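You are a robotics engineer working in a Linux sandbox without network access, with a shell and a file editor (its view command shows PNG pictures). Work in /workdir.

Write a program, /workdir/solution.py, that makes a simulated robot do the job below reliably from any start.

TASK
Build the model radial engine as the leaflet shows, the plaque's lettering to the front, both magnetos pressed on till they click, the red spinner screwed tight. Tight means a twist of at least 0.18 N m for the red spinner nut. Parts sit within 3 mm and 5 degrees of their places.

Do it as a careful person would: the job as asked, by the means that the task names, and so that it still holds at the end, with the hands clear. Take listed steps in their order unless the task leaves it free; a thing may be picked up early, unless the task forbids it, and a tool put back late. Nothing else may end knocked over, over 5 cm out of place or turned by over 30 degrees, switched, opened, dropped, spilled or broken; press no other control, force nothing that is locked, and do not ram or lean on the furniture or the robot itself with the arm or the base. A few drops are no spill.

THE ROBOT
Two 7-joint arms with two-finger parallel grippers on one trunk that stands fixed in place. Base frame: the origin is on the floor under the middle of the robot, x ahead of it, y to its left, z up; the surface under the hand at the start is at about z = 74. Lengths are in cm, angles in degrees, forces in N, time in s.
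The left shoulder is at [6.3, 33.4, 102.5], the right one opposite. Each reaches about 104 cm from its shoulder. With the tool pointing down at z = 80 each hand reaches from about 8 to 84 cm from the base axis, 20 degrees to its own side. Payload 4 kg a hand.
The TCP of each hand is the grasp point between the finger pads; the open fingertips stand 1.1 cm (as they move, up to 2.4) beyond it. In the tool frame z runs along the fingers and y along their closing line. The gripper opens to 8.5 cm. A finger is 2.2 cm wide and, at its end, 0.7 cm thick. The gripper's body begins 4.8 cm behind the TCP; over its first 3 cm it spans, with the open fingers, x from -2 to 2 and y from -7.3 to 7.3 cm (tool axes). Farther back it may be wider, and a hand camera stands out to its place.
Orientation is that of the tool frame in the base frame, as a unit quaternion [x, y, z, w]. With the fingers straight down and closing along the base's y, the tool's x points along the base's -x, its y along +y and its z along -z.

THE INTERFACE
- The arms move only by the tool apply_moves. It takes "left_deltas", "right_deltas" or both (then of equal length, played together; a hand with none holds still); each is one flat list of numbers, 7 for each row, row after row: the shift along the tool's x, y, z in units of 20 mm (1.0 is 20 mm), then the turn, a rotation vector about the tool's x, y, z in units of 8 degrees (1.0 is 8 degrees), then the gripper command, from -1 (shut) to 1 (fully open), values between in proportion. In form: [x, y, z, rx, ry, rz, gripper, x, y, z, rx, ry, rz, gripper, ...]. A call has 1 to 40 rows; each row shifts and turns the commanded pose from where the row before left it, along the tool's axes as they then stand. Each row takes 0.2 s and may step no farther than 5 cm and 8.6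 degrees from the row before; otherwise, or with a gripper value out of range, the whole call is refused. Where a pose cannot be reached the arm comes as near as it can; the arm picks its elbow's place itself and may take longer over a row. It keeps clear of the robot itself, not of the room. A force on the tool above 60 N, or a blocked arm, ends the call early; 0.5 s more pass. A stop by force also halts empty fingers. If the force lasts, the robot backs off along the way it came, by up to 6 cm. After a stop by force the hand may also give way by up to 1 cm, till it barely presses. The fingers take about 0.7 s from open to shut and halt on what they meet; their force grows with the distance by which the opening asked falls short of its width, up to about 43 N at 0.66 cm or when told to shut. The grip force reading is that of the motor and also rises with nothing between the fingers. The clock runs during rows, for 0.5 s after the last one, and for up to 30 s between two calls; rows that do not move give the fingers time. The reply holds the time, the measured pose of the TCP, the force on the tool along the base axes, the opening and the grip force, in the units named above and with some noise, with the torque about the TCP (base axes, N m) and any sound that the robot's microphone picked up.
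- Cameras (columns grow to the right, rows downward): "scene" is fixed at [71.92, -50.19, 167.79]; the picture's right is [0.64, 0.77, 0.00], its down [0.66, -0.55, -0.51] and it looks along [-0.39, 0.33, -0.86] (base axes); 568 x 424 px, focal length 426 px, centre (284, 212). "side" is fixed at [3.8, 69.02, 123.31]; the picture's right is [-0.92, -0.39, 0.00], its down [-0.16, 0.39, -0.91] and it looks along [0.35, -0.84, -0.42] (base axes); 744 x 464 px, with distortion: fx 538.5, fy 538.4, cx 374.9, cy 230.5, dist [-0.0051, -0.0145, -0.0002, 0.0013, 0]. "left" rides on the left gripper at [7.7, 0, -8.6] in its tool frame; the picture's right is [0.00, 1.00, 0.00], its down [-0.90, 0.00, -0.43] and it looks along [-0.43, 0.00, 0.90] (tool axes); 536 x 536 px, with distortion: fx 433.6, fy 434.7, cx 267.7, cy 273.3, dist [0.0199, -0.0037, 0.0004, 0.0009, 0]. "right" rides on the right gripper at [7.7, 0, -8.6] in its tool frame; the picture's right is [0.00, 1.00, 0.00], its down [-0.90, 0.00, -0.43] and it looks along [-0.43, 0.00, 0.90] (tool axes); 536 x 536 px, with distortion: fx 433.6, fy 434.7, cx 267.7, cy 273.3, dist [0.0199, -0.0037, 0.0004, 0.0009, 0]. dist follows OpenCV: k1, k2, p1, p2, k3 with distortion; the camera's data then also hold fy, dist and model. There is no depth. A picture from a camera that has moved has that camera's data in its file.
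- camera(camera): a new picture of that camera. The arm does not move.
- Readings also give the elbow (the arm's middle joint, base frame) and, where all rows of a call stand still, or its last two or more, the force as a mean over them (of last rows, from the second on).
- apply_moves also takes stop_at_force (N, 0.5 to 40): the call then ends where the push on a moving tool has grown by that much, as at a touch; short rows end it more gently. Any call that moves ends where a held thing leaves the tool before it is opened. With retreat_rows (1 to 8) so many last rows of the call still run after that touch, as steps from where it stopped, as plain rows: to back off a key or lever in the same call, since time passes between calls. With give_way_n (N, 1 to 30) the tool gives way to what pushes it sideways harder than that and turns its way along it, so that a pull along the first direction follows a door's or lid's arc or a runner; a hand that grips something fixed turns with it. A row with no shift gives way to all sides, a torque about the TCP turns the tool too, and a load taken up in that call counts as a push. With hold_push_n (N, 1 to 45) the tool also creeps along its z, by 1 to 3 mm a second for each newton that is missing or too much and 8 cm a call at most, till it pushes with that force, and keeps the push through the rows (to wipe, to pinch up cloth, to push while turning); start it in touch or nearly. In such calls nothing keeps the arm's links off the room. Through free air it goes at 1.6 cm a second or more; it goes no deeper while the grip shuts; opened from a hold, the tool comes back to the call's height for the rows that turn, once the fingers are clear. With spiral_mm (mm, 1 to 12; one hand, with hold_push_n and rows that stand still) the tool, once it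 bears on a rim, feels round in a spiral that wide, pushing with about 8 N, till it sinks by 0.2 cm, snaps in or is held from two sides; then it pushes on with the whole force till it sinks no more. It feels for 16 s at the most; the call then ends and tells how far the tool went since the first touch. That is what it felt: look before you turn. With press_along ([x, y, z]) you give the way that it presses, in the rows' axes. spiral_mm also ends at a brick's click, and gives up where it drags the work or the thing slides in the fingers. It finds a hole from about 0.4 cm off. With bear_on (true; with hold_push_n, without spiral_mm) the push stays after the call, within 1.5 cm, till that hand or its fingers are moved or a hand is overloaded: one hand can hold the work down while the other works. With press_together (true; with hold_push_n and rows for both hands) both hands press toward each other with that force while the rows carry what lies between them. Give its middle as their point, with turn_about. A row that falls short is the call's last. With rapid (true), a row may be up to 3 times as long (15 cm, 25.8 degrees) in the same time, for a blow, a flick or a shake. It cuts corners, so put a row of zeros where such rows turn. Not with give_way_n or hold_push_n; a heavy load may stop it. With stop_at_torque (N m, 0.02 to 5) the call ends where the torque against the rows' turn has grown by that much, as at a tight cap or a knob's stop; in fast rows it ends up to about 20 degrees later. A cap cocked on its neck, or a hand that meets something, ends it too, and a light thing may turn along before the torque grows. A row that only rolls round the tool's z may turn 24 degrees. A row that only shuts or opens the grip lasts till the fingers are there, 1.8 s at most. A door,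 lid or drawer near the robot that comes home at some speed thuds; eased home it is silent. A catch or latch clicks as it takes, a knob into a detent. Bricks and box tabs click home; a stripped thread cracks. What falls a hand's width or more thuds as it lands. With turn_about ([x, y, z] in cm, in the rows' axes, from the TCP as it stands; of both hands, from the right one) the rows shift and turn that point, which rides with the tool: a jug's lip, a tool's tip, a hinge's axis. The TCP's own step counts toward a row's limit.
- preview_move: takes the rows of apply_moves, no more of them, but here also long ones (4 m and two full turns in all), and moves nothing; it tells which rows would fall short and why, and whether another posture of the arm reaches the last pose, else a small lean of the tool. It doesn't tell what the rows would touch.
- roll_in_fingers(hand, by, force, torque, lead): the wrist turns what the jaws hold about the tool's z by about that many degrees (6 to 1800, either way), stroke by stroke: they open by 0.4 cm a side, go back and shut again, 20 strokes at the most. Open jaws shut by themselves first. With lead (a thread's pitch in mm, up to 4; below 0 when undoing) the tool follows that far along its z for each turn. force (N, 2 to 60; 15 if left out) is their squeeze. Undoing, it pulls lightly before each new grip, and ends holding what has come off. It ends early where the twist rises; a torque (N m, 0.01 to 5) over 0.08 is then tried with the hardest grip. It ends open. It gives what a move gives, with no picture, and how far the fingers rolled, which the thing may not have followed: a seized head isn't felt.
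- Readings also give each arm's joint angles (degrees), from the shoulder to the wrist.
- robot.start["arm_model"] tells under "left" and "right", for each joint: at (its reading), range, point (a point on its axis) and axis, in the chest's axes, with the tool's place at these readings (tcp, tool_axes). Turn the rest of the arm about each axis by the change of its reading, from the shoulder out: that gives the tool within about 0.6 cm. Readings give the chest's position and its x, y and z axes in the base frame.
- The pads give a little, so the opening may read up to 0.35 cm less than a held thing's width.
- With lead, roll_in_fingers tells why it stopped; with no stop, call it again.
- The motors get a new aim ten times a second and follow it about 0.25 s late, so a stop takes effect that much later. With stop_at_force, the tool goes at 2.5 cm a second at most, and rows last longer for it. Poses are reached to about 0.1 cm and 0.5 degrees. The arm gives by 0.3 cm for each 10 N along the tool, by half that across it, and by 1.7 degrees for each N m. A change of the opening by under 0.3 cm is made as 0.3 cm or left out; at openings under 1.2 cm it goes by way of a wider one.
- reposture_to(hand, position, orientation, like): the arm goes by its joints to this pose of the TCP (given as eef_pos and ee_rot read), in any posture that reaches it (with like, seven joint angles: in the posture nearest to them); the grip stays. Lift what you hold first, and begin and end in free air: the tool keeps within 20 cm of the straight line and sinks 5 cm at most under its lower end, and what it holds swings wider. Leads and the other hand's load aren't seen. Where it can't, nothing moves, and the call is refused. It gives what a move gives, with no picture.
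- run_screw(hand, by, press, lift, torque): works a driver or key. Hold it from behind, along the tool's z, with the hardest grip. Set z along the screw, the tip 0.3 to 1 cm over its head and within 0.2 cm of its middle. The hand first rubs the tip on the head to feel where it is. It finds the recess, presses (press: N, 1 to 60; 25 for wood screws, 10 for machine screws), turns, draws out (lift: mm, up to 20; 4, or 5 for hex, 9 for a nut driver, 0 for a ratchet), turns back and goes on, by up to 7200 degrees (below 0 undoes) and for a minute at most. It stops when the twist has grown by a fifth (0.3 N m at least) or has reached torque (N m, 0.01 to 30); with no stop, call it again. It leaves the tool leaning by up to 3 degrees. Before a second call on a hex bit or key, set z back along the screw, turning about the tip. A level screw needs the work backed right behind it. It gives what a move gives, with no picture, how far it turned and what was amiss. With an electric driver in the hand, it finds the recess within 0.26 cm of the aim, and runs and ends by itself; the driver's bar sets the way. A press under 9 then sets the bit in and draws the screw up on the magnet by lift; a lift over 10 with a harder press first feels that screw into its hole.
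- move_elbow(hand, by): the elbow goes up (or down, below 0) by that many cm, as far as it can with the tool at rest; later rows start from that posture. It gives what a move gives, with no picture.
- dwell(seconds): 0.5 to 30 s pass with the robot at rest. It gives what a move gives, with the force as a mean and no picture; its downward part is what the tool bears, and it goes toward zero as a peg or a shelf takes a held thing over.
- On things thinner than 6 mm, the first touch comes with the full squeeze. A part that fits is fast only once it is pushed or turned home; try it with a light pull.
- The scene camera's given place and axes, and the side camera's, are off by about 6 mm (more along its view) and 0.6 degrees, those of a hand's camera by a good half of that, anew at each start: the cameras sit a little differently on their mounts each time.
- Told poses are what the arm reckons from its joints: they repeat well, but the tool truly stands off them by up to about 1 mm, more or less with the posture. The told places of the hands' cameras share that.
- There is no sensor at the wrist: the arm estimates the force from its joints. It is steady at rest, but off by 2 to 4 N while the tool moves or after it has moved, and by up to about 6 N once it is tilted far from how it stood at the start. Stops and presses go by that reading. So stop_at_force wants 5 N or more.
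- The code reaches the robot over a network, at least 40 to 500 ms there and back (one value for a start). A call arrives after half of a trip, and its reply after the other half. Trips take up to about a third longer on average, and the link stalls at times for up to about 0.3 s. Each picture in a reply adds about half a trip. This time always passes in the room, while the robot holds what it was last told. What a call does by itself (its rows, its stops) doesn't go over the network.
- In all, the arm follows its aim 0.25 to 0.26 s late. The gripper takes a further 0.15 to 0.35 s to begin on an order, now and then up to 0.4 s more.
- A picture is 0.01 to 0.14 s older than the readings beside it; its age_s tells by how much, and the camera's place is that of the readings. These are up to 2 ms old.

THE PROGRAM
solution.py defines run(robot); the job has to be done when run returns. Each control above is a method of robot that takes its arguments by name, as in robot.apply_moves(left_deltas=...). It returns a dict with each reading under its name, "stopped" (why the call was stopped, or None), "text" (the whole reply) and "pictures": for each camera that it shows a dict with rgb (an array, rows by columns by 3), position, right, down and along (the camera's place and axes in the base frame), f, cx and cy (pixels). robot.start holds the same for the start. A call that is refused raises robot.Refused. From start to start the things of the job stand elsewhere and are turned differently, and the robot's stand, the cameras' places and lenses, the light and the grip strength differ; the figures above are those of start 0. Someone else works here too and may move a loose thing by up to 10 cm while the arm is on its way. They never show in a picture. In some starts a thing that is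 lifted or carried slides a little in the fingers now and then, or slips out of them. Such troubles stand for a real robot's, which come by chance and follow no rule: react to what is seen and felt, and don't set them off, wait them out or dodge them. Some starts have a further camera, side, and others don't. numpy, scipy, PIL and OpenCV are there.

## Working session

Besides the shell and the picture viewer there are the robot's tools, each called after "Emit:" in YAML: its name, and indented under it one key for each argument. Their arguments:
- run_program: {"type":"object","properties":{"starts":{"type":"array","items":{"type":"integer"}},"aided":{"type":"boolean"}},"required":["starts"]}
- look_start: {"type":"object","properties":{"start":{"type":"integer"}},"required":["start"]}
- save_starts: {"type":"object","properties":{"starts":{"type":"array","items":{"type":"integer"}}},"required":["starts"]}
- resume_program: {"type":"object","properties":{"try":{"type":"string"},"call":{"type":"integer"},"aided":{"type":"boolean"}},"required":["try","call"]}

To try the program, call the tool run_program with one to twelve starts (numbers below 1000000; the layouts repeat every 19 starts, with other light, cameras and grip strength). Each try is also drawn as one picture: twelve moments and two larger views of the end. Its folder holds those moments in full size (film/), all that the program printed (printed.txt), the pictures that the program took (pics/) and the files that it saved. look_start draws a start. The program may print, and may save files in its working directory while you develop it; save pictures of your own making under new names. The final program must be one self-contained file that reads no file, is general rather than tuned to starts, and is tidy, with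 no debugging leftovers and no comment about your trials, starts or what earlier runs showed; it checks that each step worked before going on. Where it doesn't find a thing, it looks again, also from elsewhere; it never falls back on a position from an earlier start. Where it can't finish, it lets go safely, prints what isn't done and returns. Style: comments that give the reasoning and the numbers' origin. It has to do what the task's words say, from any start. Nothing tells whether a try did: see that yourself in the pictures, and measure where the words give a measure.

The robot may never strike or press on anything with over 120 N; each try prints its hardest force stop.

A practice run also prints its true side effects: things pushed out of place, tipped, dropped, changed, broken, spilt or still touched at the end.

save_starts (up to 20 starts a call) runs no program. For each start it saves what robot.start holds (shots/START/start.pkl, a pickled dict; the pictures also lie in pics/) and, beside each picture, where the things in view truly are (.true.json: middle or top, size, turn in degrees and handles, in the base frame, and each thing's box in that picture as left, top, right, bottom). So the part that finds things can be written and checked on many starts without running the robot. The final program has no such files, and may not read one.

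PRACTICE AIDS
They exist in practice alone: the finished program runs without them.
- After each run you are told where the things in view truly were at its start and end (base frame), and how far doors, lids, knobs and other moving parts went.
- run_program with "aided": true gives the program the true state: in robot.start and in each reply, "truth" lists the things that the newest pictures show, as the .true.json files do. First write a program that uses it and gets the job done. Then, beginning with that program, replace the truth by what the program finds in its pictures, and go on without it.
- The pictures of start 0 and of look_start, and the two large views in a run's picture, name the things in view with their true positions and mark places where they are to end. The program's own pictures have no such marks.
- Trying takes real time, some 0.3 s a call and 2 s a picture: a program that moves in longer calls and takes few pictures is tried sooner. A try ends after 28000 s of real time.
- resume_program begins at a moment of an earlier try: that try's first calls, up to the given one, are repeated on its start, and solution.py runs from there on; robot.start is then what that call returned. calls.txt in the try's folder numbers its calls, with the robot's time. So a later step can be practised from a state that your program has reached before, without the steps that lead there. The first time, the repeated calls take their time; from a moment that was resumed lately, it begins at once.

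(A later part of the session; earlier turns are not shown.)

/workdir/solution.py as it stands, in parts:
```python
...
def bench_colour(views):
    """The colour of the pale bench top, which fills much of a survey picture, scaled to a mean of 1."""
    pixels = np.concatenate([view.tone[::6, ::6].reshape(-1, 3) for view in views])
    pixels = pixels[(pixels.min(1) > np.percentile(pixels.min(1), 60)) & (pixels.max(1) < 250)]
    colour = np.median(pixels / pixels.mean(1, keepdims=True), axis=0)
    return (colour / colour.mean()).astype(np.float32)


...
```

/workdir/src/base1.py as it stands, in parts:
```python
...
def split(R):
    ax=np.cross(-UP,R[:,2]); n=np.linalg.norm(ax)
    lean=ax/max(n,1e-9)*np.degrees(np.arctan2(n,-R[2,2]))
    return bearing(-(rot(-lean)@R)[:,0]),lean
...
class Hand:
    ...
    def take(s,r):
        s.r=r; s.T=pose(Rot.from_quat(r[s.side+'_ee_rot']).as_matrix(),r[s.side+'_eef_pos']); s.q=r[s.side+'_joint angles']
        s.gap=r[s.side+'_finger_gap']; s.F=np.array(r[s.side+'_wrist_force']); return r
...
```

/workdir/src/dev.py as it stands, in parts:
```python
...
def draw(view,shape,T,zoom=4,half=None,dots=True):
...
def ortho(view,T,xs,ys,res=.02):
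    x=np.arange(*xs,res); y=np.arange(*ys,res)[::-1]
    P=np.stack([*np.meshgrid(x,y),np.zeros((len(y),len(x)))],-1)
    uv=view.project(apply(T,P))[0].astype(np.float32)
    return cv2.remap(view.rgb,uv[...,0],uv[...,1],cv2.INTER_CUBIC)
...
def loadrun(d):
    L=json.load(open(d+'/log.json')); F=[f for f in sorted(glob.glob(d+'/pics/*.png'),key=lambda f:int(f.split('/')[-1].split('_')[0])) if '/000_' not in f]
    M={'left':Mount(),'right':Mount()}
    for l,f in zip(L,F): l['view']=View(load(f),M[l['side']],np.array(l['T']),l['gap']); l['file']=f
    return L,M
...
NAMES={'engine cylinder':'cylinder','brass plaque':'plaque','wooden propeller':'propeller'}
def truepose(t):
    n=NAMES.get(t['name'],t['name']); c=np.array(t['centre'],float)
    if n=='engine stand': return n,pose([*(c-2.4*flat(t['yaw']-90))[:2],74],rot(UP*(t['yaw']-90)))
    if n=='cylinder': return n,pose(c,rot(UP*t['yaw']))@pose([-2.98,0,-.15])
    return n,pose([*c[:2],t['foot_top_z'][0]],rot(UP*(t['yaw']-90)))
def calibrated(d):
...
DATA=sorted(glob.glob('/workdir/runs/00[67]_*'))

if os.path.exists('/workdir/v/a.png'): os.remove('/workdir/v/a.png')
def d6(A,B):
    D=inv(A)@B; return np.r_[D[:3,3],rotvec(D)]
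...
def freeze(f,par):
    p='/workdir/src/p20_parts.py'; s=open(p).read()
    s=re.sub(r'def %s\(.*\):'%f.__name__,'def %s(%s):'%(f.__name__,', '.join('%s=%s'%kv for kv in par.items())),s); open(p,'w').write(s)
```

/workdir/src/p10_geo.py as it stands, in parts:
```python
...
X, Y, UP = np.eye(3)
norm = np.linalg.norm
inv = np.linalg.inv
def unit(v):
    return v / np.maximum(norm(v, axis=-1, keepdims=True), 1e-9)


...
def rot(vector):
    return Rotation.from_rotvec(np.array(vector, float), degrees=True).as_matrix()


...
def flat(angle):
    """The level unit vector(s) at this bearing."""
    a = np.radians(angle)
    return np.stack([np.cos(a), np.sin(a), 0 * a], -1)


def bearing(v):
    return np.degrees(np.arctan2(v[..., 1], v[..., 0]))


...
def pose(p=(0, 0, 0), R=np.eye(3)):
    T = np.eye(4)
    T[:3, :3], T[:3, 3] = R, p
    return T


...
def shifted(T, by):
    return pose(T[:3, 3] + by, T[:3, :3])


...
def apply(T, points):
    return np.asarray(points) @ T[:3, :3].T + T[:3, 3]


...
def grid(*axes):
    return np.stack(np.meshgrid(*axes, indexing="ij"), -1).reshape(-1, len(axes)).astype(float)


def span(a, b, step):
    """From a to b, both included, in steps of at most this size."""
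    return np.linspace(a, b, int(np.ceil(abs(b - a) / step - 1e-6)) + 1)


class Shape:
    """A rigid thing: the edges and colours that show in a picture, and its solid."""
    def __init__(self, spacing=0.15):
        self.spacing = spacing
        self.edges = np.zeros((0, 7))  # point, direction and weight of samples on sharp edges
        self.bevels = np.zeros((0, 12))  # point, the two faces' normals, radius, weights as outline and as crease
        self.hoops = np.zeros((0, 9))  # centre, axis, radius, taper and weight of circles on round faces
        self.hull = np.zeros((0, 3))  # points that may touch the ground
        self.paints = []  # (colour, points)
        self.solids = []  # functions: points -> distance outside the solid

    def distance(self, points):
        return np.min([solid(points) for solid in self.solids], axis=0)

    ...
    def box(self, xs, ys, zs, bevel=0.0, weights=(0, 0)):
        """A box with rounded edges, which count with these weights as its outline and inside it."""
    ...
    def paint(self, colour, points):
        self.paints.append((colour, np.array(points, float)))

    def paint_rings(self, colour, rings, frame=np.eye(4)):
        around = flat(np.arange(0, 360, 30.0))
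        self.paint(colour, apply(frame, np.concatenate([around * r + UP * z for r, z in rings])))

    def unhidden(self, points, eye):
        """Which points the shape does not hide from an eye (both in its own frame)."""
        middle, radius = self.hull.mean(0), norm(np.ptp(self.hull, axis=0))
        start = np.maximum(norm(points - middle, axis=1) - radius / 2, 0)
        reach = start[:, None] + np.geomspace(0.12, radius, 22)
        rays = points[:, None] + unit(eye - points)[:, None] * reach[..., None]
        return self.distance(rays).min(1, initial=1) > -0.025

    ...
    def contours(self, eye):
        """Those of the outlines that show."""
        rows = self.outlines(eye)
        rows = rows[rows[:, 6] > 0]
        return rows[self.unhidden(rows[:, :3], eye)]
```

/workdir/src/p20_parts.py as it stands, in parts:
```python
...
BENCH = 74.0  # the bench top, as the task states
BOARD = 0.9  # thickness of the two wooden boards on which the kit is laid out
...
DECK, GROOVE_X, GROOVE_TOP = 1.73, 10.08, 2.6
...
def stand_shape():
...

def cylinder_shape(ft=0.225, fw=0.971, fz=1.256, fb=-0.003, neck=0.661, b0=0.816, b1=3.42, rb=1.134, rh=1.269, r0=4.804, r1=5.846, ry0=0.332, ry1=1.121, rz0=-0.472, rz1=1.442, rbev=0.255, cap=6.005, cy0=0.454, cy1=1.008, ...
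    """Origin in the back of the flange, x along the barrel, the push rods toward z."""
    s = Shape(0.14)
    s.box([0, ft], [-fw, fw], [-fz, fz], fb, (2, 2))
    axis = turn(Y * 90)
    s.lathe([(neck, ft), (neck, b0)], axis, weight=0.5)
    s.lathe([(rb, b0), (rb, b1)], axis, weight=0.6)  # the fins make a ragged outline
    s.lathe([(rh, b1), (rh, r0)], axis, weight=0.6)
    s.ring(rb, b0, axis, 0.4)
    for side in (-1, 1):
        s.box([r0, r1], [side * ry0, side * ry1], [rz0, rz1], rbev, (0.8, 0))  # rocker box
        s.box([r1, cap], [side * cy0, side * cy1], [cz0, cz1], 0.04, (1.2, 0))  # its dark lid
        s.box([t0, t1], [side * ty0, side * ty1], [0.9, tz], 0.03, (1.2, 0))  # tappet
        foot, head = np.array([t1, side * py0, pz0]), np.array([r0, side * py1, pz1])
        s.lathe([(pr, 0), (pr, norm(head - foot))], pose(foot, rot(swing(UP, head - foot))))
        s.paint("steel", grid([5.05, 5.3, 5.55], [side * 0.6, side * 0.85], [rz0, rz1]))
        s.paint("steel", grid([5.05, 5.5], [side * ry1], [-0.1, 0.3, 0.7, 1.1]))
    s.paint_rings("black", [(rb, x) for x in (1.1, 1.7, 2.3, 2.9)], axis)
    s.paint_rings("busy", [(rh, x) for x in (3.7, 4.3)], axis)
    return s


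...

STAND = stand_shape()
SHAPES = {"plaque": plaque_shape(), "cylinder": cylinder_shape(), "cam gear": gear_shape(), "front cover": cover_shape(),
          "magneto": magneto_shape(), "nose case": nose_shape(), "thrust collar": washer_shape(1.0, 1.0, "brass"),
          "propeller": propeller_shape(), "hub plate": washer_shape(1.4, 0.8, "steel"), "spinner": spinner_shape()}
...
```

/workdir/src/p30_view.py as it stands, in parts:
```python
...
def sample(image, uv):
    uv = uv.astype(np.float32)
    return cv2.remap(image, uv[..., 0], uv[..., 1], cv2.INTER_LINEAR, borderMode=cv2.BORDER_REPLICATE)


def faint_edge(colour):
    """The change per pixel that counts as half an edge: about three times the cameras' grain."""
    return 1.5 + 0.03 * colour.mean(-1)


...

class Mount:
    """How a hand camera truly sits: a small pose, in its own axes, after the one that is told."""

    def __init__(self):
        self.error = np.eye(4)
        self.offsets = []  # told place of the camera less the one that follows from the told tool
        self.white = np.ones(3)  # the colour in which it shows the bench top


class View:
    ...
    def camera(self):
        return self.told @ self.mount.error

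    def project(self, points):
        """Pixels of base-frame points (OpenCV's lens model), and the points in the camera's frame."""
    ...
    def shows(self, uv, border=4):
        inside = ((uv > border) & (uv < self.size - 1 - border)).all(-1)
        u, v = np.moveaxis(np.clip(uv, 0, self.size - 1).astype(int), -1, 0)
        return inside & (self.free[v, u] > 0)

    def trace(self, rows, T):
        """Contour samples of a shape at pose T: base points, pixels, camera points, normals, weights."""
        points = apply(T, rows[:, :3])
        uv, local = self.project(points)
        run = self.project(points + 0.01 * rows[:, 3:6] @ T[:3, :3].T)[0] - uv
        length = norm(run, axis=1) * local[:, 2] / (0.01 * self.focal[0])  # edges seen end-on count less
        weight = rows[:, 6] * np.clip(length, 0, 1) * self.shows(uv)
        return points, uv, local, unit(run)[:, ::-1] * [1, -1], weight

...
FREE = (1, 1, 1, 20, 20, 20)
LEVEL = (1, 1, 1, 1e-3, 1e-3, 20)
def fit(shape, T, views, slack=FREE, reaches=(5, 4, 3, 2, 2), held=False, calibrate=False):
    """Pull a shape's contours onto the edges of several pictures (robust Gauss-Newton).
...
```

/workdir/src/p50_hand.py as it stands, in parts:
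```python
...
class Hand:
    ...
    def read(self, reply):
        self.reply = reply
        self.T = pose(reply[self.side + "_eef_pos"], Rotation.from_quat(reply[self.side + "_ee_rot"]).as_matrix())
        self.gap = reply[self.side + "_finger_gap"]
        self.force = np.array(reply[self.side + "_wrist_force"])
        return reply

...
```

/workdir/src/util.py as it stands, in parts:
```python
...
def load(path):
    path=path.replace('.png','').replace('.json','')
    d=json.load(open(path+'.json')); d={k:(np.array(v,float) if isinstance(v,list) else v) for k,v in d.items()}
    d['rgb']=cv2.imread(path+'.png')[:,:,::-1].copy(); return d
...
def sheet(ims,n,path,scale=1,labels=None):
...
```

```bash
cd /workdir && sed -e "s/ (right hand): the force on the tool changed.*got//" runs/012_start38/printed.txt | head -42
```

```text
calib 0.7227238871996229
== cam gear fit [-0.    0.04  0.18 -0.   -0.   -0.64] 0.53
gap 3.79 37.9  F=[ 0.3  0.4 -1.4]
lift 3.79  F=[ 1.2  1.4 -2.3]
stand [ 0.01 -0.05 -0.01 -0.    0.   -0.  ] 0.58
held [-0.74  0.    2.61] [-0.85 -0.01  2.59] [-0.2  -0.39 -0.41] 0.54
down [0.01 0.06 2.23] stopped in row 28 F=[ 3.9  3.7 -2.2]
spiral [-0.4   0.19  2.07] the right tool went since the first touch: [-0.41, 0.06, -0.18] | stopped in row 10 (right hand): it sank and bears again, or is held from two sides; the commanded pose is now the measured one F=[ 1.6  0.3 -0.7]
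open  F=[ 1.   0.3 -2.4]
== front cover fit [-0.05 -0.03  0.09 -0.    0.    0.29] 0.71
gap 7.2 39.1  F=[ 1.  0. -2.]
lift 7.2  F=[ 0.7  1.1 -1.2]
stand [-0.15  0.1   0.01  0.    0.    0.3 ] 0.16
held [-0.78 -0.02  2.31] [-0.78 -0.02  2.28] [-0.16  0.33 -0.03] 0.56
down [-0.06  0.03  7.9 ] stopped in row 9 F=[ 1.4 -0.2  0.1]
spiral [ 0.23 -0.1   2.46] the right tool went since the first touch: [-0.3, 0.03, -5.43] F=[ 4.5  1.8 -0.3]
open  F=[ 0.5  0.3 -0.7]
== magneto fit [0.1  0.03 0.01 0.   0.   0.39] 0.73
gap 1.76 39.1  F=[1.5 0.2 1.8]
lift 1.76  F=[ 0.7  0.3 -0.7]
stand [-0.13  0.    0.1   0.   -0.    0.3 ] 0.31
held [ 0.06 -0.02  3.24] [-0.02 -0.01  3.24] [ 0.26 -1.6   0.03] 0.46
down [-0.11  0.06 -0.07] heard: snap | stopped in row 6 F=[-0.7 -1.3 -1.6]
push [-0.12  0.06 -0.07]  F=[-5.  -3.3 12.1]
open  F=[ 0.6  0.1 -0.5]
== magneto fit [ 0.   -0.06  0.01  0.   -0.    0.12] 0.74
gap 1.81 39.2  F=[-0.6  0.5 -0.1]
lift 1.81  F=[ 0.4  0.6 -1.1]
stand [-0.1   0.14 -0.08 -0.   -0.   -0.94] 0.47
held [0.02 0.07 3.25] [-0.07  0.01  3.23] [ 0.    1.53 -0.01] 0.44
down [-0.02 -0.09 -0.04] heard: snap | stopped in row 5 F=[ 0.5 -0.8  1.4]
push [-0.01 -0.1  -0.04]  F=[-3.6 -6.5 24.9]
open  F=[0.3 0.2 0.9]
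== nose case fit [-0.03  0.02 -0.1  -0.   -0.    2.23] 0.49
gap 3.04 38.9  F=[ 0.1  0.6 -0.1]
lift 3.04  F=[ 0.9  0.3 -0.6]
stand [-0.04 -0.09 -0.03 -0.    0.   -0.02] 0.37
held [-0.51  0.04  2.66] [-0.63  0.    2.64] [0.18 1.15 0.17] 0.66
down [0.11 0.03 1.16] stopped in row 22 F=[ 1.3  0.8 -0.2]
spiral [-0.18 -0.    1.08] the right tool went since the first touch: [-0.27, -0.04, -0.07] F=[ 2.2 -3.5  9.2]
open  F=[ 0.4  1.1 -0.3]
== thrust collar fit [-0.03 -0.02  0.1   0.    0.    0.56] 0.67
```

```bash
cd /workdir && cat > /tmp/a.py <<'E'
exec(open('/workdir/src/dev.py').read())
L,M=loadrun('/workdir/runs/012_start38')
prev=L[0]['truth']
for l in L:
    for a,b in zip(prev,l['truth']):
        if norm(np.subtract(a['centre'],b['centre']))>1 and b['centre'][2]<78: print(l['tag'],l['file'][-14:],a['name'],a['centre'],b['centre'])
    prev=l['truth']
print([(t['name'],t['foot_top_z']) for t in prev[9:]])
ls=[l for l in L if l['tag'] in('over cam gear','seated cam gear','over front cover','seated front cover','seated nose case','after hub plate','spinner')]
sheet([l['view'].rgb for l in ls],4,'/workdir/v/a.png',.7,[l['tag'] for l in ls])
E
python3 /tmp/a.py
```

```text
over thrust collar /162_right.png thrust collar [37.2, -39.1, 75.4] [30.1, -42.9, 75.4]
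[('cam gear', [84.6, 86.0]), ('front cover', [84.6, 87.4]), ('nose case', [87.4, 89.6]), ('thrust collar', [74.9, 75.9]), ('wooden propeller', [89.6, 91.0]), ('hub plate', [91.0, 91.8]), ('magneto', [86.4, 88.7])]
```

View /workdir/v/a.png

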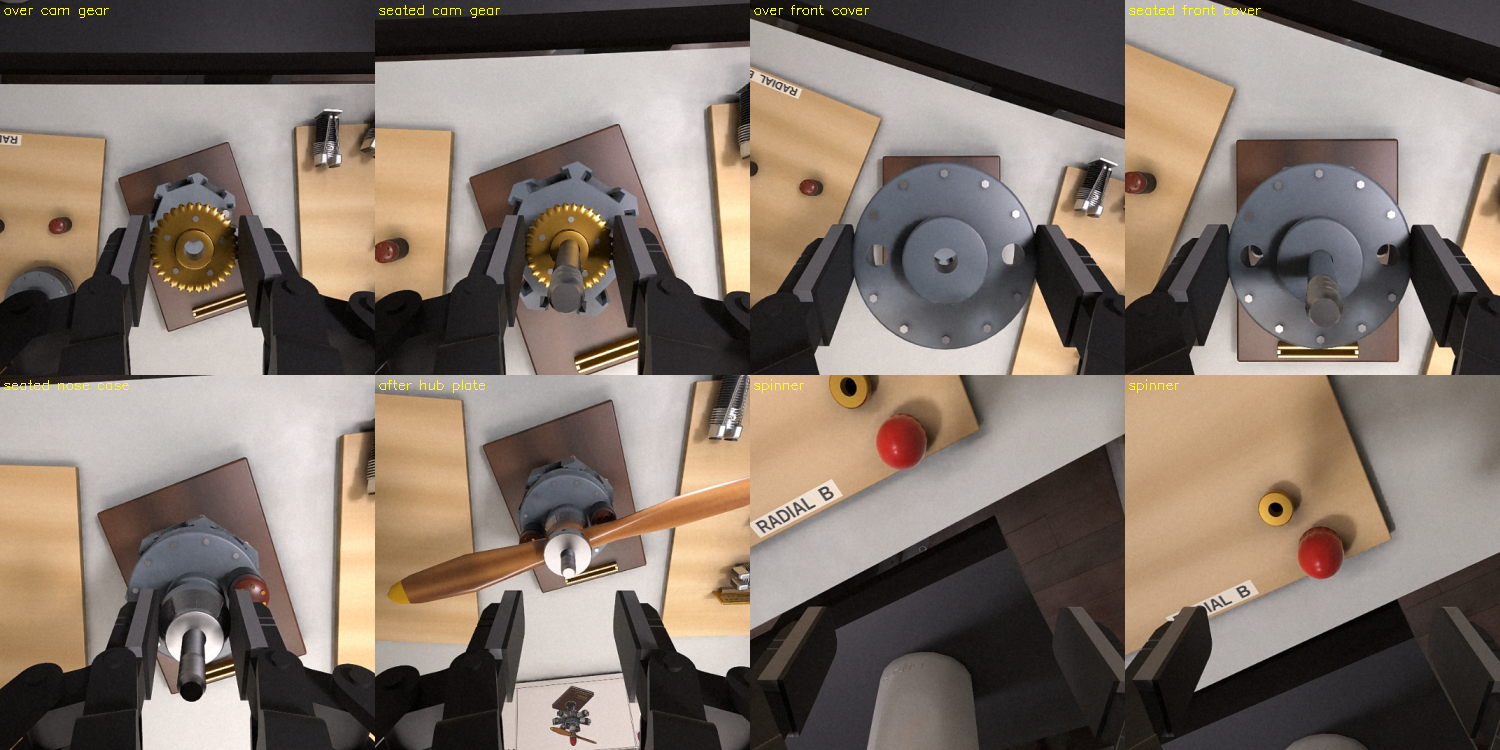

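```bash
cd /workdir
cat > /tmp/a.py <<'E'
exec(open('/workdir/src/dev.py').read())
from collections import defaultdict
C=defaultdict(list); ims=[]; cal={}
for d in DATA:
    L,M,S=calibrated(d); cal[d]={s:(M[s].error,M[s].white,S[s]) for s in M}
    for l in L:
        v=l['view']; ref=np.percentile((v.tone/v.mount.white).max(-1)[v.free>0],80)
        for i,t in enumerate(l['truth']):
            if t['tilt']>3 or (l['tag']!='survey' and l['tag']!=i): continue
            n,P=truepose(t); sh=SHAPES.get(n,STAND)
            extra=[('wood',np.array([[3.,0,0],[-3,0,0]]))] if n=='hub plate' and P[2,3]>74.8 else [('bench',np.array([[13.,0,0],[-8,0,0]]))] if i==0 else []
            for c,pts in sh.paints+extra:
                pts=pts[sh.unhidden(pts,apply(inv(P),v.camera[:3,3]))]; uv=v.project(apply(P,pts))[0]; uv=uv[v.shows(uv)]
                if len(uv): C[n,c]+=list(sample(v.tone,uv[None])[0]/v.mount.white/ref)
    xs,ys=(10,105),(-75,75); acc=[]
    for l in L:
        if l['tag']=='survey':
            v=l['view']; im=ortho(v,pose(UP*74.9),xs,ys,.3).astype(float); x=np.arange(*xs,.3); y=np.arange(*ys,.3)[::-1]
            P=np.stack([*np.meshgrid(x,y),np.full((len(y),len(x)),74.9)],-1); im[~v.shows(v.project(P)[0])]=np.nan; acc.append(im)
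    ims.append(np.nan_to_num(np.nanmedian(acc,0)).astype(np.uint8))
pickle.dump(cal,open('/tmp/cal.pkl','wb'))
np.set_printoptions(precision=2)
for k,a in C.items():
    r,g,b=np.array(a).T; m=np.max(a,1); q=lambda x:np.percentile(x,[5,25,50,75,95])
    print('%-28s'%' '.join(k),'v',q(m),'r-g',q((r-g)/m),'g-b',q((g-b)/m))
sheet(ims,5,'/workdir/v/a.png')
E
python3 -W ignore /tmp/a.py
```

```text
engine stand slate           v [0.49 0.63 0.71 0.81 0.92] r-g [-0.06 -0.05 -0.05 -0.04 -0.02] g-b [-0.1  -0.09 -0.09 -0.08 -0.05]
engine stand dim             v [0.25 0.35 0.45 0.55 0.7 ] r-g [0.07 0.13 0.17 0.22 0.3 ] g-b [-0.03  0.01  0.04  0.08  0.16]
engine stand brass           v [0.31 0.43 0.68 0.93 1.12] r-g [0.04 0.09 0.19 0.25 0.35] g-b [0.05 0.25 0.34 0.4  0.48]
engine stand bench           v [0.7  0.79 0.86 0.95 1.06] r-g [-0.02 -0.01 -0.    0.    0.01] g-b [-0.02 -0.01 -0.01 -0.    0.01]
cylinder steel               v [0.53 0.68 0.81 1.09 1.28] r-g [-0.02 -0.    0.02  0.13  0.17] g-b [-0.06 -0.03 -0.01  0.15  0.2 ]
cylinder black               v [0.11 0.18 0.27 0.42 0.69] r-g [0.01 0.06 0.13 0.16 0.21] g-b [-0.06  0.02  0.13  0.18  0.23]
cylinder busy                v [0.33 0.45 0.55 0.7  1.02] r-g [-0.01  0.04  0.13  0.15  0.18] g-b [-0.05  0.02  0.15  0.18  0.21]
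plaque brass                 v [0.4  0.59 0.7  0.85 1.16] r-g [0.06 0.2  0.24 0.27 0.32] g-b [0.24 0.33 0.37 0.41 0.46]
front cover slate            v [0.48 0.61 0.72 0.83 1.  ] r-g [-0.07 -0.06 -0.05 -0.03 -0.  ] g-b [-0.11 -0.1  -0.09 -0.07 -0.04]
nose case steel              v [0.53 0.6  0.74 1.07 1.54] r-g [-0.02  0.    0.02  0.03  0.04] g-b [-0.07 -0.05 -0.02  0.    0.03]
thrust collar brass          v [0.43 0.53 0.64 0.81 1.3 ] r-g [0.08 0.22 0.26 0.28 0.32] g-b [0.19 0.32 0.44 0.48 0.51]
propeller brown              v [0.59 0.68 0.76 0.86 1.02] r-g [0.22 0.31 0.34 0.37 0.39] g-b [0.13 0.24 0.27 0.28 0.31]
propeller yellow             v [0.82 1.01 1.1  1.2  1.28] r-g [0.11 0.18 0.21 0.22 0.23] g-b [0.42 0.54 0.59 0.62 0.64]
hub plate steel              v [0.42 0.47 0.53 0.69 1.19] r-g [0.01 0.02 0.03 0.04 0.06] g-b [-0.05 -0.04 -0.    0.04  0.06]
hub plate wood               v [0.77 0.85 0.94 0.99 1.1 ] r-g [-0.01  0.    0.15  0.17  0.18] g-b [-0.01  0.    0.19  0.21  0.23]
magneto black                v [0.22 0.32 0.45 0.59 0.84] r-g [0.15 0.18 0.2  0.24 0.32] g-b [0.15 0.18 0.2  0.23 0.3 ]
magneto maroon               v [0.34 0.45 0.55 0.68 0.91] r-g [0.16 0.26 0.33 0.44 0.55] g-b [0.02 0.1  0.15 0.18 0.23]
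cam gear brass               v [0.42 0.51 0.68 1.06 1.39] r-g [-0.    0.19  0.26  0.28  0.3 ] g-b [0.11 0.39 0.45 0.48 0.51]
```

View /workdir/v/a.png

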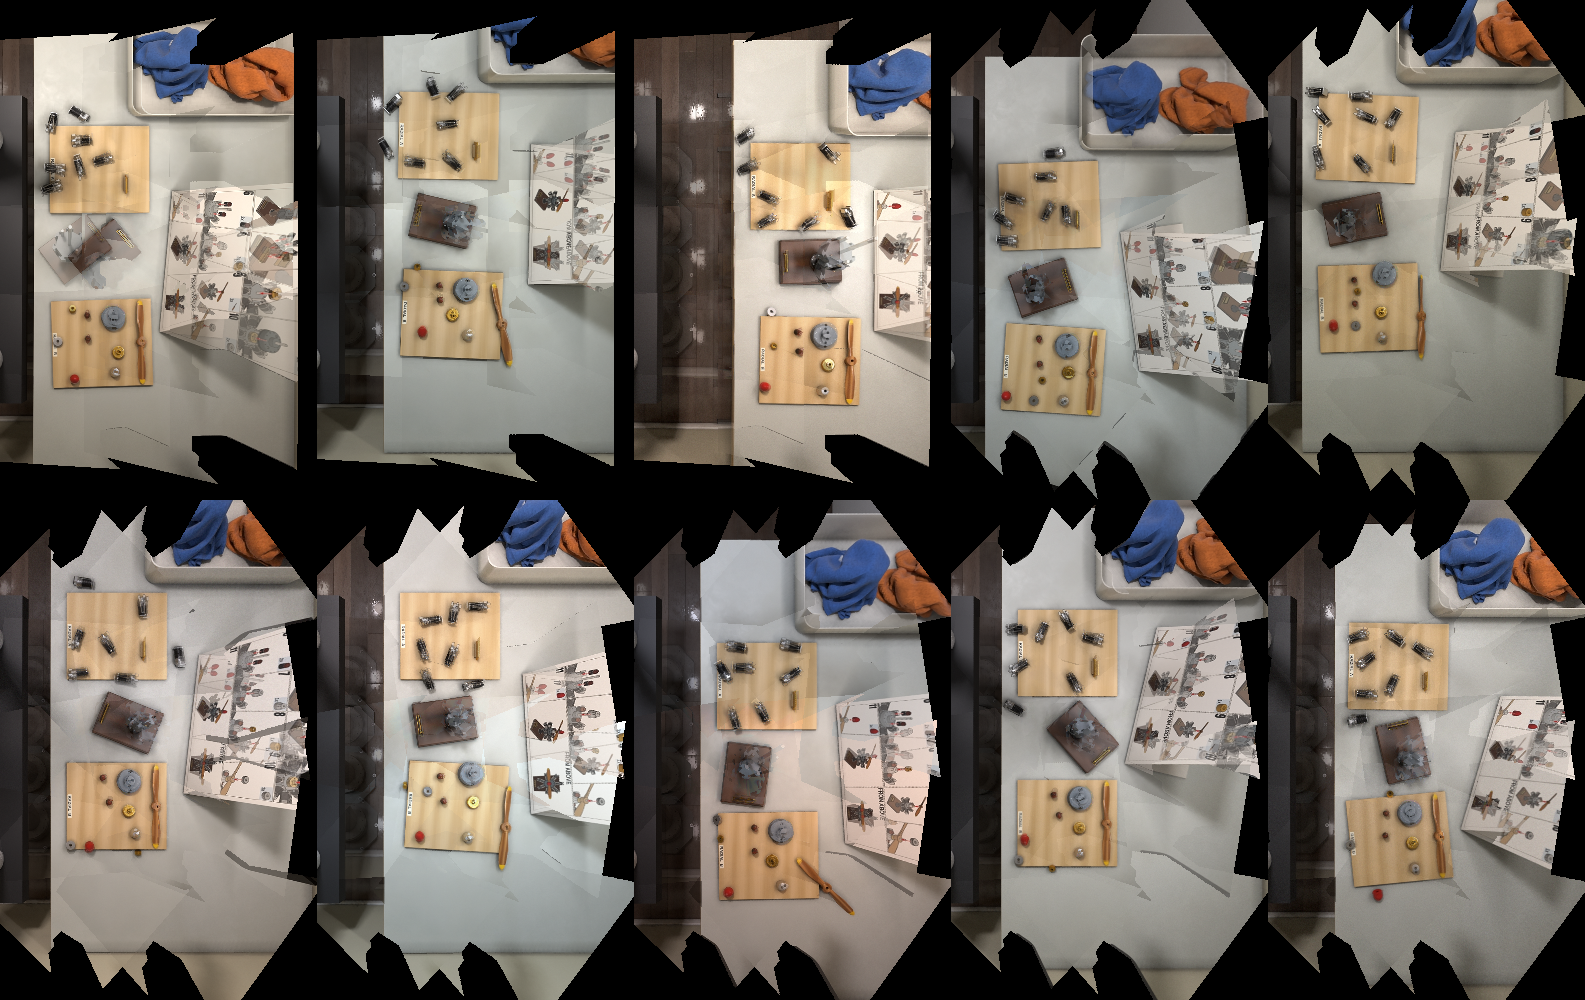

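```bash
cd /workdir && python3 - <<'E'
p='src/p10_geo.py'; s=open(p).read()
s=s.replace('''        self.solids = []  # functions: points -> distance outside the solid
''','''        self.solids = []  # functions: points -> distance outside the solid
        self.sketches = {}
''')
s=s.rstrip()+'''

    def sketch(self, eye):
        """Thinned contours and the paints that show, kept for each of some 200 directions of view."""
        middle = self.hull.mean(0)
        key = tuple(np.round(unit(eye - middle) * 4))
        if key not in self.sketches:
            eye = middle + unit(np.array(key)) * 35
            rows = self.contours(eye)
            paints = [(colour, points[self.unhidden(points, eye)]) for colour, points in self.paints]
            self.sketches[key] = rows[::1 + len(rows) // 160], [paint for paint in paints if len(paint[1])]
        return self.sketches[key]


'''
open(p,'w').write(s)
p='src/p20_parts.py'; s=open(p).read()
s=s.replace('"dim"','"walnut"').replace('''    s.paint_rings("busy", [(rh, x) for x in (3.7, 4.3)], axis)
''','''    s.paint("steel", np.r_[grid([5.1, 5.3, 5.5], [-0.85, -0.6, 0.6, 0.85], [rz0, rz1]), grid([5.1, 5.5], [-ry1, ry1], [0, 0.5, 1])])
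''').replace('''        s.paint("steel", grid([5.05, 5.3, 5.55], [side * 0.6, side * 0.85], [rz0, rz1]))
        s.paint("steel", grid([5.05, 5.5], [side * ry1], [-0.1, 0.3, 0.7, 1.1]))
''','')
s=s.replace('''def cylinder_shape(''','''def board_shape():
    s = Shape(0.7)
    s.box([-15, 15], [-13, 13], [0, BOARD], 0, (1, 0.3))
    s.paint("wood", grid(span(-14, 14, 4), span(-12, 12, 4), [BOARD]))
    return s


def cylinder_shape(''').replace('''STAND = stand_shape()
SHAPES = {''','''STAND = stand_shape()
SHAPES = {"stand": STAND, "board": board_shape(), ''')
open(p,'w').write(s)
p='src/p30_view.py'; s=open(p).read()
s=s.replace('''class Mount:''','''# Ranges of brightness, red less green and green less blue, taken from pictures of the kit after
# balancing them on the bench top. Outside its ranges a colour fades away over COLOUR_FADE.
COLOURS = {"black": ((0, 0.36), (-1, 1), (-1, 1)), "steel": ((0.4, 3), (-0.03, 0.06), (-0.07, 0.06)),
           "slate": ((0.35, 1.1), (-0.1, -0.03), (-0.15, -0.07)), "walnut": ((0.15, 0.62), (0.09, 0.35), (-0.03, 0.12)),
           "wood": ((0.55, 1.4), (0.11, 0.22), (0.14, 0.28)), "brass": ((0.3, 3), (0.08, 0.31), (0.32, 0.7)),
           "brown": ((0.45, 1.1), (0.29, 0.42), (0.18, 0.32)), "yellow": ((0.7, 3), (0.08, 0.25), (0.42, 0.8)),
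           "maroon": ((0.2, 0.7), (0.28, 0.58), (-0.02, 0.19)), "red": ((0.4, 1.5), (0.56, 1), (-0.05, 0.17))}
COLOUR_FADE = np.float32([0.14, 0.04, 0.04])


class Mount:''')
s=s.replace('''    def trace(self''','''    def colour(self, name):
        """For each pixel, how well it has this colour (0..1)."""
        if name not in self._cues:
            rgb = self.tone / np.float32(self.mount.white)
            value = rgb.max(-1) + 1
            traits = np.dstack([value / np.percentile(value[self.free > 0], 80), -np.diff(rgb) / value[..., None]])
            low, high = np.float32(COLOURS[name]).T
            self._cues[name] = np.clip(1 - (np.maximum(low - traits, traits - high) / COLOUR_FADE).max(-1), 0, 1) * self.free
        return self._cues[name]

    def edges(self, reach):
        """For 8 directions of the normal and each pixel, the worth of the best such edge within reach (px)."""
        if reach not in self._cues:
            du, dv = (cv2.Sobel(self.tone, cv2.CV_32F, *order, scale=1 / 8) for order in ((1, 0), (0, 1)))
            change = [((du * c + dv * s) ** 2).sum(-1) for c, s, _ in np.float32(flat(np.arange(8) * 22.5))]
            disc = cv2.getStructuringElement(cv2.MORPH_ELLIPSE, (2 * reach + 1,) * 2)
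            worth = [change[k] / (change[k] + 10 * change[k - 4] + faint_edge(self.tone) ** 2) for k in range(8)]
            self._cues[reach] = np.stack([cv2.blur(cv2.dilate(w * self.free, disc), (reach | 1,) * 2) for w in worth])
        return self._cues[reach]

    def trace(self''')
open(p,'w').write(s)
E
cat > src/p40_find.py <<'E'
# ---------------------------------------------------------------------------
# Finding things whose place is not known
# ---------------------------------------------------------------------------

def rests(rolls, pitches=(0,)):
    return [rot(Y * pitch) @ rot(X * roll) for roll in rolls for pitch in pitches]


ROUND_RESTS = rests((0, 180, 90, 18, 36))  # upright, upside down, on its side, leaning on a board's edge
# For each thing: the colour that betrays it, the middle and radius of that patch, and the ways it may lie.
CLUES = {"stand": ("walnut", (2.4, 0, DECK), 7, rests([0])),
         "board": ("wood", (0, 0, BOARD), 11, rests([0])),
         "propeller": ("brown", (0, 0, 0.7), 6, rests((0, -30, 30))),
         "front cover": ("slate", (0, 0, 1.8), 3, rests((0, 180)) + rests((-10, 10)) + rests([0], (-10, 10))),
         "spinner": ("red", (0, 0, 1.4), 1.3, ROUND_RESTS + rests([105])),
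         "cylinder": ("black", (2, 0, 0), 1.3, rests(range(0, 360, 45), (0, -18, 18))),
         "magneto": ("maroon", (0, 0, 1.8), 0.8, ROUND_RESTS),
         "cam gear": ("brass", (0, 0, 0.7), 1.8, ROUND_RESTS + rests([155])),
         "plaque": ("brass", (0, 0, 1.4), 1.8, rests([0], (0, 90))),
         "thrust collar": ("brass", (0, 0, 0.5), 1, ROUND_RESTS),
         "nose case": ("steel", (0, 0, 1.5), 1.3, ROUND_RESTS + rests([107])),
         "hub plate": ("steel", (0, 0, 0.5), 1.3, ROUND_RESTS)}
SURE = 0.3


def bench_colour(views):
    """The colour of the pale bench top, which fills much of a survey picture, scaled to a mean of 1."""
    pixels = np.concatenate([view.tone[::6, ::6].reshape(-1, 3) for view in views])
    pixels = pixels[(pixels.min(1) > np.percentile(pixels.min(1), 60)) & (pixels.max(1) < 250)]
    colour = np.median(pixels / pixels.mean(1, keepdims=True), axis=0)
    return colour / colour.mean()


def colour_match(shape, T, views, held=False):
    """The share of a shape's paint that the pictures show where it should be."""
    shares = []
    for view in views:
        at = view.tool @ T if held else T
        for colour, points in shape.sketch(apply(inv(at), view.camera[:3, 3]))[1]:
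            uv = view.project(apply(at, points))[0]
            if view.shows(uv).any():
                shares.append(sample(view.colour(colour), uv[None, view.shows(uv)]).mean())
    return np.mean(shares) if shares else 0.0


def best_fit(shape, guesses, views, slack=FREE, reaches=(6, 5, 4, 3, 2, 2), held=False):
    """The best of the fits from several guesses, with a score for its edges and colours together."""
    fits = [fit(shape, T, views, slack, reaches, held) for T in guesses]
    return max(((T, share * (0.4 + 0.6 * min(1, colour_match(shape, T, views, held) / 0.6))) for T, share in fits),
               key=lambda found: found[1])


def patches(name, views, allowed, step=0.3):
    """Places on the bench, likeliest first, where the thing's colour shows among corners or curves."""
    colour, _, radius, _ = CLUES[name]
    places = np.dstack(np.meshgrid(np.arange(8, 95, step), np.arange(-70, 70, step), [BENCH + 1.8], indexing="ij"))
    total, count = 0, 0.3
    for view in views:
        uv = view.project(places)[0]
        weight = view.shows(uv) * unit(view.camera[:3, 3] - places)[..., 2] ** 6 * 10  # steep views see best
        cue = sample(view.colour(colour), uv)
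        if radius < 5:
            edges = np.stack([cv2.GaussianBlur(sample(e, uv), (0, 0), radius / step * 0.7) for e in view.edges(1)])
            cue = cue * np.sort(edges, axis=0)[2]
        total, count = total + weight * cue, count + weight
    strength = cv2.GaussianBlur(total / count * allowed(places), (0, 0), 0.7 * radius / step)
    peaks = (strength == ndimage.maximum_filter(strength, 9)) & (strength > 0.1 * strength.max() + 1e-3)
    return places[peaks][np.argsort(-strength[peaks])]


def guesses(name, place, views, grounds):
    """Slide sketches of the thing over the pictures round a place, in every way that it may lie; best first."""
    shape, (_, middle, radius, ways) = SHAPES[name], CLUES[name]
    step = 0.22 + 0.06 * radius
    shifts = grid(*[np.arange(-6, 7) * step] * 2, [0])
    size = norm(shape.hull[:, :2] - middle[:2], axis=1).max()
    plain = name not in ("stand", "board", "propeller", "front cover", "cylinder", "plaque")
    found = []
    for way in ways:
        yaws = [0] if plain and abs(way[2, 2]) > 0.99 else span(0, 360, np.degrees(1.7 * step / size))[1:]
        for yaw, ground in itertools.product(yaws, grounds):
            T = pose([*place[:2], ground - ((shape.hull - middle) @ way[2]).min()], rot(UP * yaw) @ way) @ pose(-np.array(middle))
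            score = 0
            for view in views:
                rows, paints = shape.sketch(apply(inv(T), view.camera[:3, 3]))
                _, uv, local, normal, weight = view.trace(rows, T)
                maps = view.edges(round(0.7 * step * view.focal[0] / norm(place - view.camera[:3, 3])))
                direction = np.round(bearing(normal) / 22.5).astype(int) % 8
                slides = view.index(view.project(place + shifts)[0] - view.project(place)[0])[:, None]
                weight = weight / (weight.sum() + 5)
                score = score + maps.take(slides + view.index(uv) + direction * maps[0].size, mode="clip") @ weight
                for colour, points in paints:
                    pixels = slides + view.index(view.project(apply(T, points))[0])
                    score = score + 0.3 * view.colour(colour).take(pixels, mode="clip").mean(1) / len(paints)
            found.append((score.max(), shifted(T, shifts[score.argmax()])))
    return [T for _, T in sorted(found, key=lambda guess: -guess[0])]


def search(name, views, allowed, count=1, grounds=lambda place: [BENCH], hidden=lambda view, place: False):
    """Up to so many poses, each with its score, at which the pictures show the thing."""
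    shape, found = SHAPES[name], []
    slack = LEVEL if name in ("stand", "board") else FREE
    for place in patches(name, views, allowed)[:count + 4]:
        seeing = [view for view in views if view.shows(view.project(place)[0], 25) and not hidden(view, place)]
        seeing = sorted(seeing, key=lambda view: norm(view.camera[:3, 3] - place))[:3]
        if seeing:
            T, score = best_fit(shape, guesses(name, place, seeing, grounds(place))[:8], seeing, slack)
            found.append((T, score))
    kept = []
    for T, score in sorted(found, key=lambda f: -f[1]):
        if all(shape.distance(apply(inv(other) @ T, CLUES[name][1])) > 0.5 for other, _ in kept):
            kept.append((T, score))
    return kept


E
python3 - <<'E'
p='/workdir/src/p30_view.py'; s=open(p).read()
s=s.replace('''    def colour(self''','''    def index(self, uv):
        return np.round(uv).astype(int) @ [1, self.size[0]]

    def colour(self''')
open(p,'w').write(s)
E
cat > /tmp/f.py <<'E'
exec(open('/workdir/src/dev.py').read())
cal=pickle.load(open('/tmp/cal.pkl','rb'))
for d in [DATA[int(a)] for a in sys.argv[1:]]:
    L,M=loadrun(d); t0=time.time()
    for s in M: M[s].white=cal[d][s][1]
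    V=[l['view'] for l in L if l['tag']=='survey']; truth=L[-1]['truth']; o=[d[-2:]]
    for s in M:
        r=search('stand',[v for v in V if v.mount is M[s]],lambda p:p[...,0]>20,-1); o.append('stand %s %s'%(d6(cal[d][s][2][0],r[0][0])[[0,1,5]].round(1),[round(float(x[1]),2) for x in r]))
    for s in M: M[s].error=cal[d][s][0]
    S=cal[d]['right'][2][0]
    B=search('board',V,lambda p:1,-1); o.append('board %s'%[(round(float(x[1]),2),round(float(x[0][2,3]),2)) for x in B]); B=[b[0] for b in B[:2]]
    known=[(STAND,S)]; res=[]
    bd=lambda p:np.min([SHAPES['board'].distance(apply(inv(b),p)*[1,1,0]+UP*.45) for b in B],0)
    def allowed(p): return (bd(p)<9)&(np.min([sh.distance(apply(inv(T),p)) for sh,T in known],0)>.7)
    def grounds(p): return [BENCH]*int(np.min([np.max(np.abs(apply(inv(b),p)[:2])-[15,13]) for b in B])>-3.5)+[BENCH+BOARD]*int(bd(p)<2)
    def hidden(v,p): return not STAND.unhidden(apply(inv(S),p[None]+UP),apply(inv(S),v.camera[:3,3]))[0]
    for n in list(CLUES)[2:]:
        c={'cylinder':7,'magneto':2}.get(n,1); t1=time.time(); r=search(n,V,allowed,c,grounds,hidden); sh=SHAPES[n]
        tc=[t['centre'] for t in truth if NAMES.get(t['name'],t['name'])==n]; mid=(sh.hull.min(0)+sh.hull.max(0))/2
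        o.append(n.split()[0]+'(%ds) '%(time.time()-t1)+' '.join('%.2f%s'%(sc,'*' if tc and norm(apply(T,mid)-tc,axis=1).min()<.45 else '') for T,sc in r[:c+1]))
        known+=[(sh,T) for T,sc in r[:c]]; res+=[(n,T,sc) for T,sc in r[:c]]
    pickle.dump((S,B,res),open('/tmp/found_%s.pkl'%d[-2:],'wb'))
    print('; '.join(o),int(time.time()-t0),flush=True)
E
export OMP_NUM_THREADS=1 OPENBLAS_NUM_THREADS=1; (python3 /tmp/f.py 1 & python3 /tmp/f.py 5; wait)
```

```text
29; stand [-0.3 -0.4 -0.3] [0.53, 0.14, 0.1]; stand [-0.5 -0.  -0.6] [0.68, 0.09, 0.09]; board [(0.72, 74.01), (0.69, 73.9)]; propeller(1s) 0.22; front(1s) 0.74*; spinner(1s) 0.68; cylinder(16s) 0.55* 0.55* 0.42 0.35 0.35 0.34 0.32 0.32; magneto(1s) 0.65* 0.63 0.31; cam(2s) 0.55* 0.38; plaque(1s) 0.70* 0.32; thrust(1s) 0.67* 0.49; nose(1s) 0.43 0.33; hub(1s) 0.67* 0.47 36
24; stand [-0.3  0.2  0.5] [0.31, 0.13, 0.11]; stand [-0.  -0.3 -0.2] [0.71, 0.34, 0.16]; board [(0.63, 73.77), (0.55, 73.89)]; propeller(1s) 0.29; front(1s) 0.78*; spinner(1s) 0.64; cylinder(19s) 0.63* 0.63* 0.63 0.62* 0.61* 0.58* 0.58* 0.55*; magneto(1s) 0.71* 0.70; cam(1s) 0.55* 0.28; plaque(1s) 0.65* 0.31; thrust(1s) 0.61* 0.46; nose(1s) 0.66 0.62; hub(1s) 0.69* 0.62 38
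```

```bash
cd /workdir && cat > /tmp/show.py <<'E'
exec(open('/workdir/src/dev.py').read())
cal=pickle.load(open('/tmp/cal.pkl','rb')); ims=[]; lab=[]; lim=float(sys.argv[1])
for d in [DATA[int(a)] for a in sys.argv[2:]]:
    L,M=loadrun(d)
    for s in M: M[s].error=cal[d][s][0]
    V=[l['view'] for l in L if l['tag']=='survey']; S,B,res=pickle.load(open('/tmp/found_%s.pkl'%d[-2:],'rb'))
    for n,T,sc in res:
        sh=SHAPES[n]; c=apply(T,(sh.hull.min(0)+sh.hull.max(0))/2); tc=[t['centre'] for t in L[-1]['truth'] if NAMES.get(t['name'],t['name'])==n]
        if sc<lim or (tc and n!='magneto' and norm(c-tc,axis=1).min()>.45):
            v=min([v for v in V if v.shows(v.project(c)[0],25)],key=lambda v:norm(v.camera[:3,3]-c)); ims.append(draw(v,sh,T,250)); lab.append('%s %s %.2f'%(d[-2:],n,sc))
sheet(ims,6,'/workdir/v/a.png',labels=lab)
E
python3 /tmp/show.py .5 1 5
```

```text
(no output)
```

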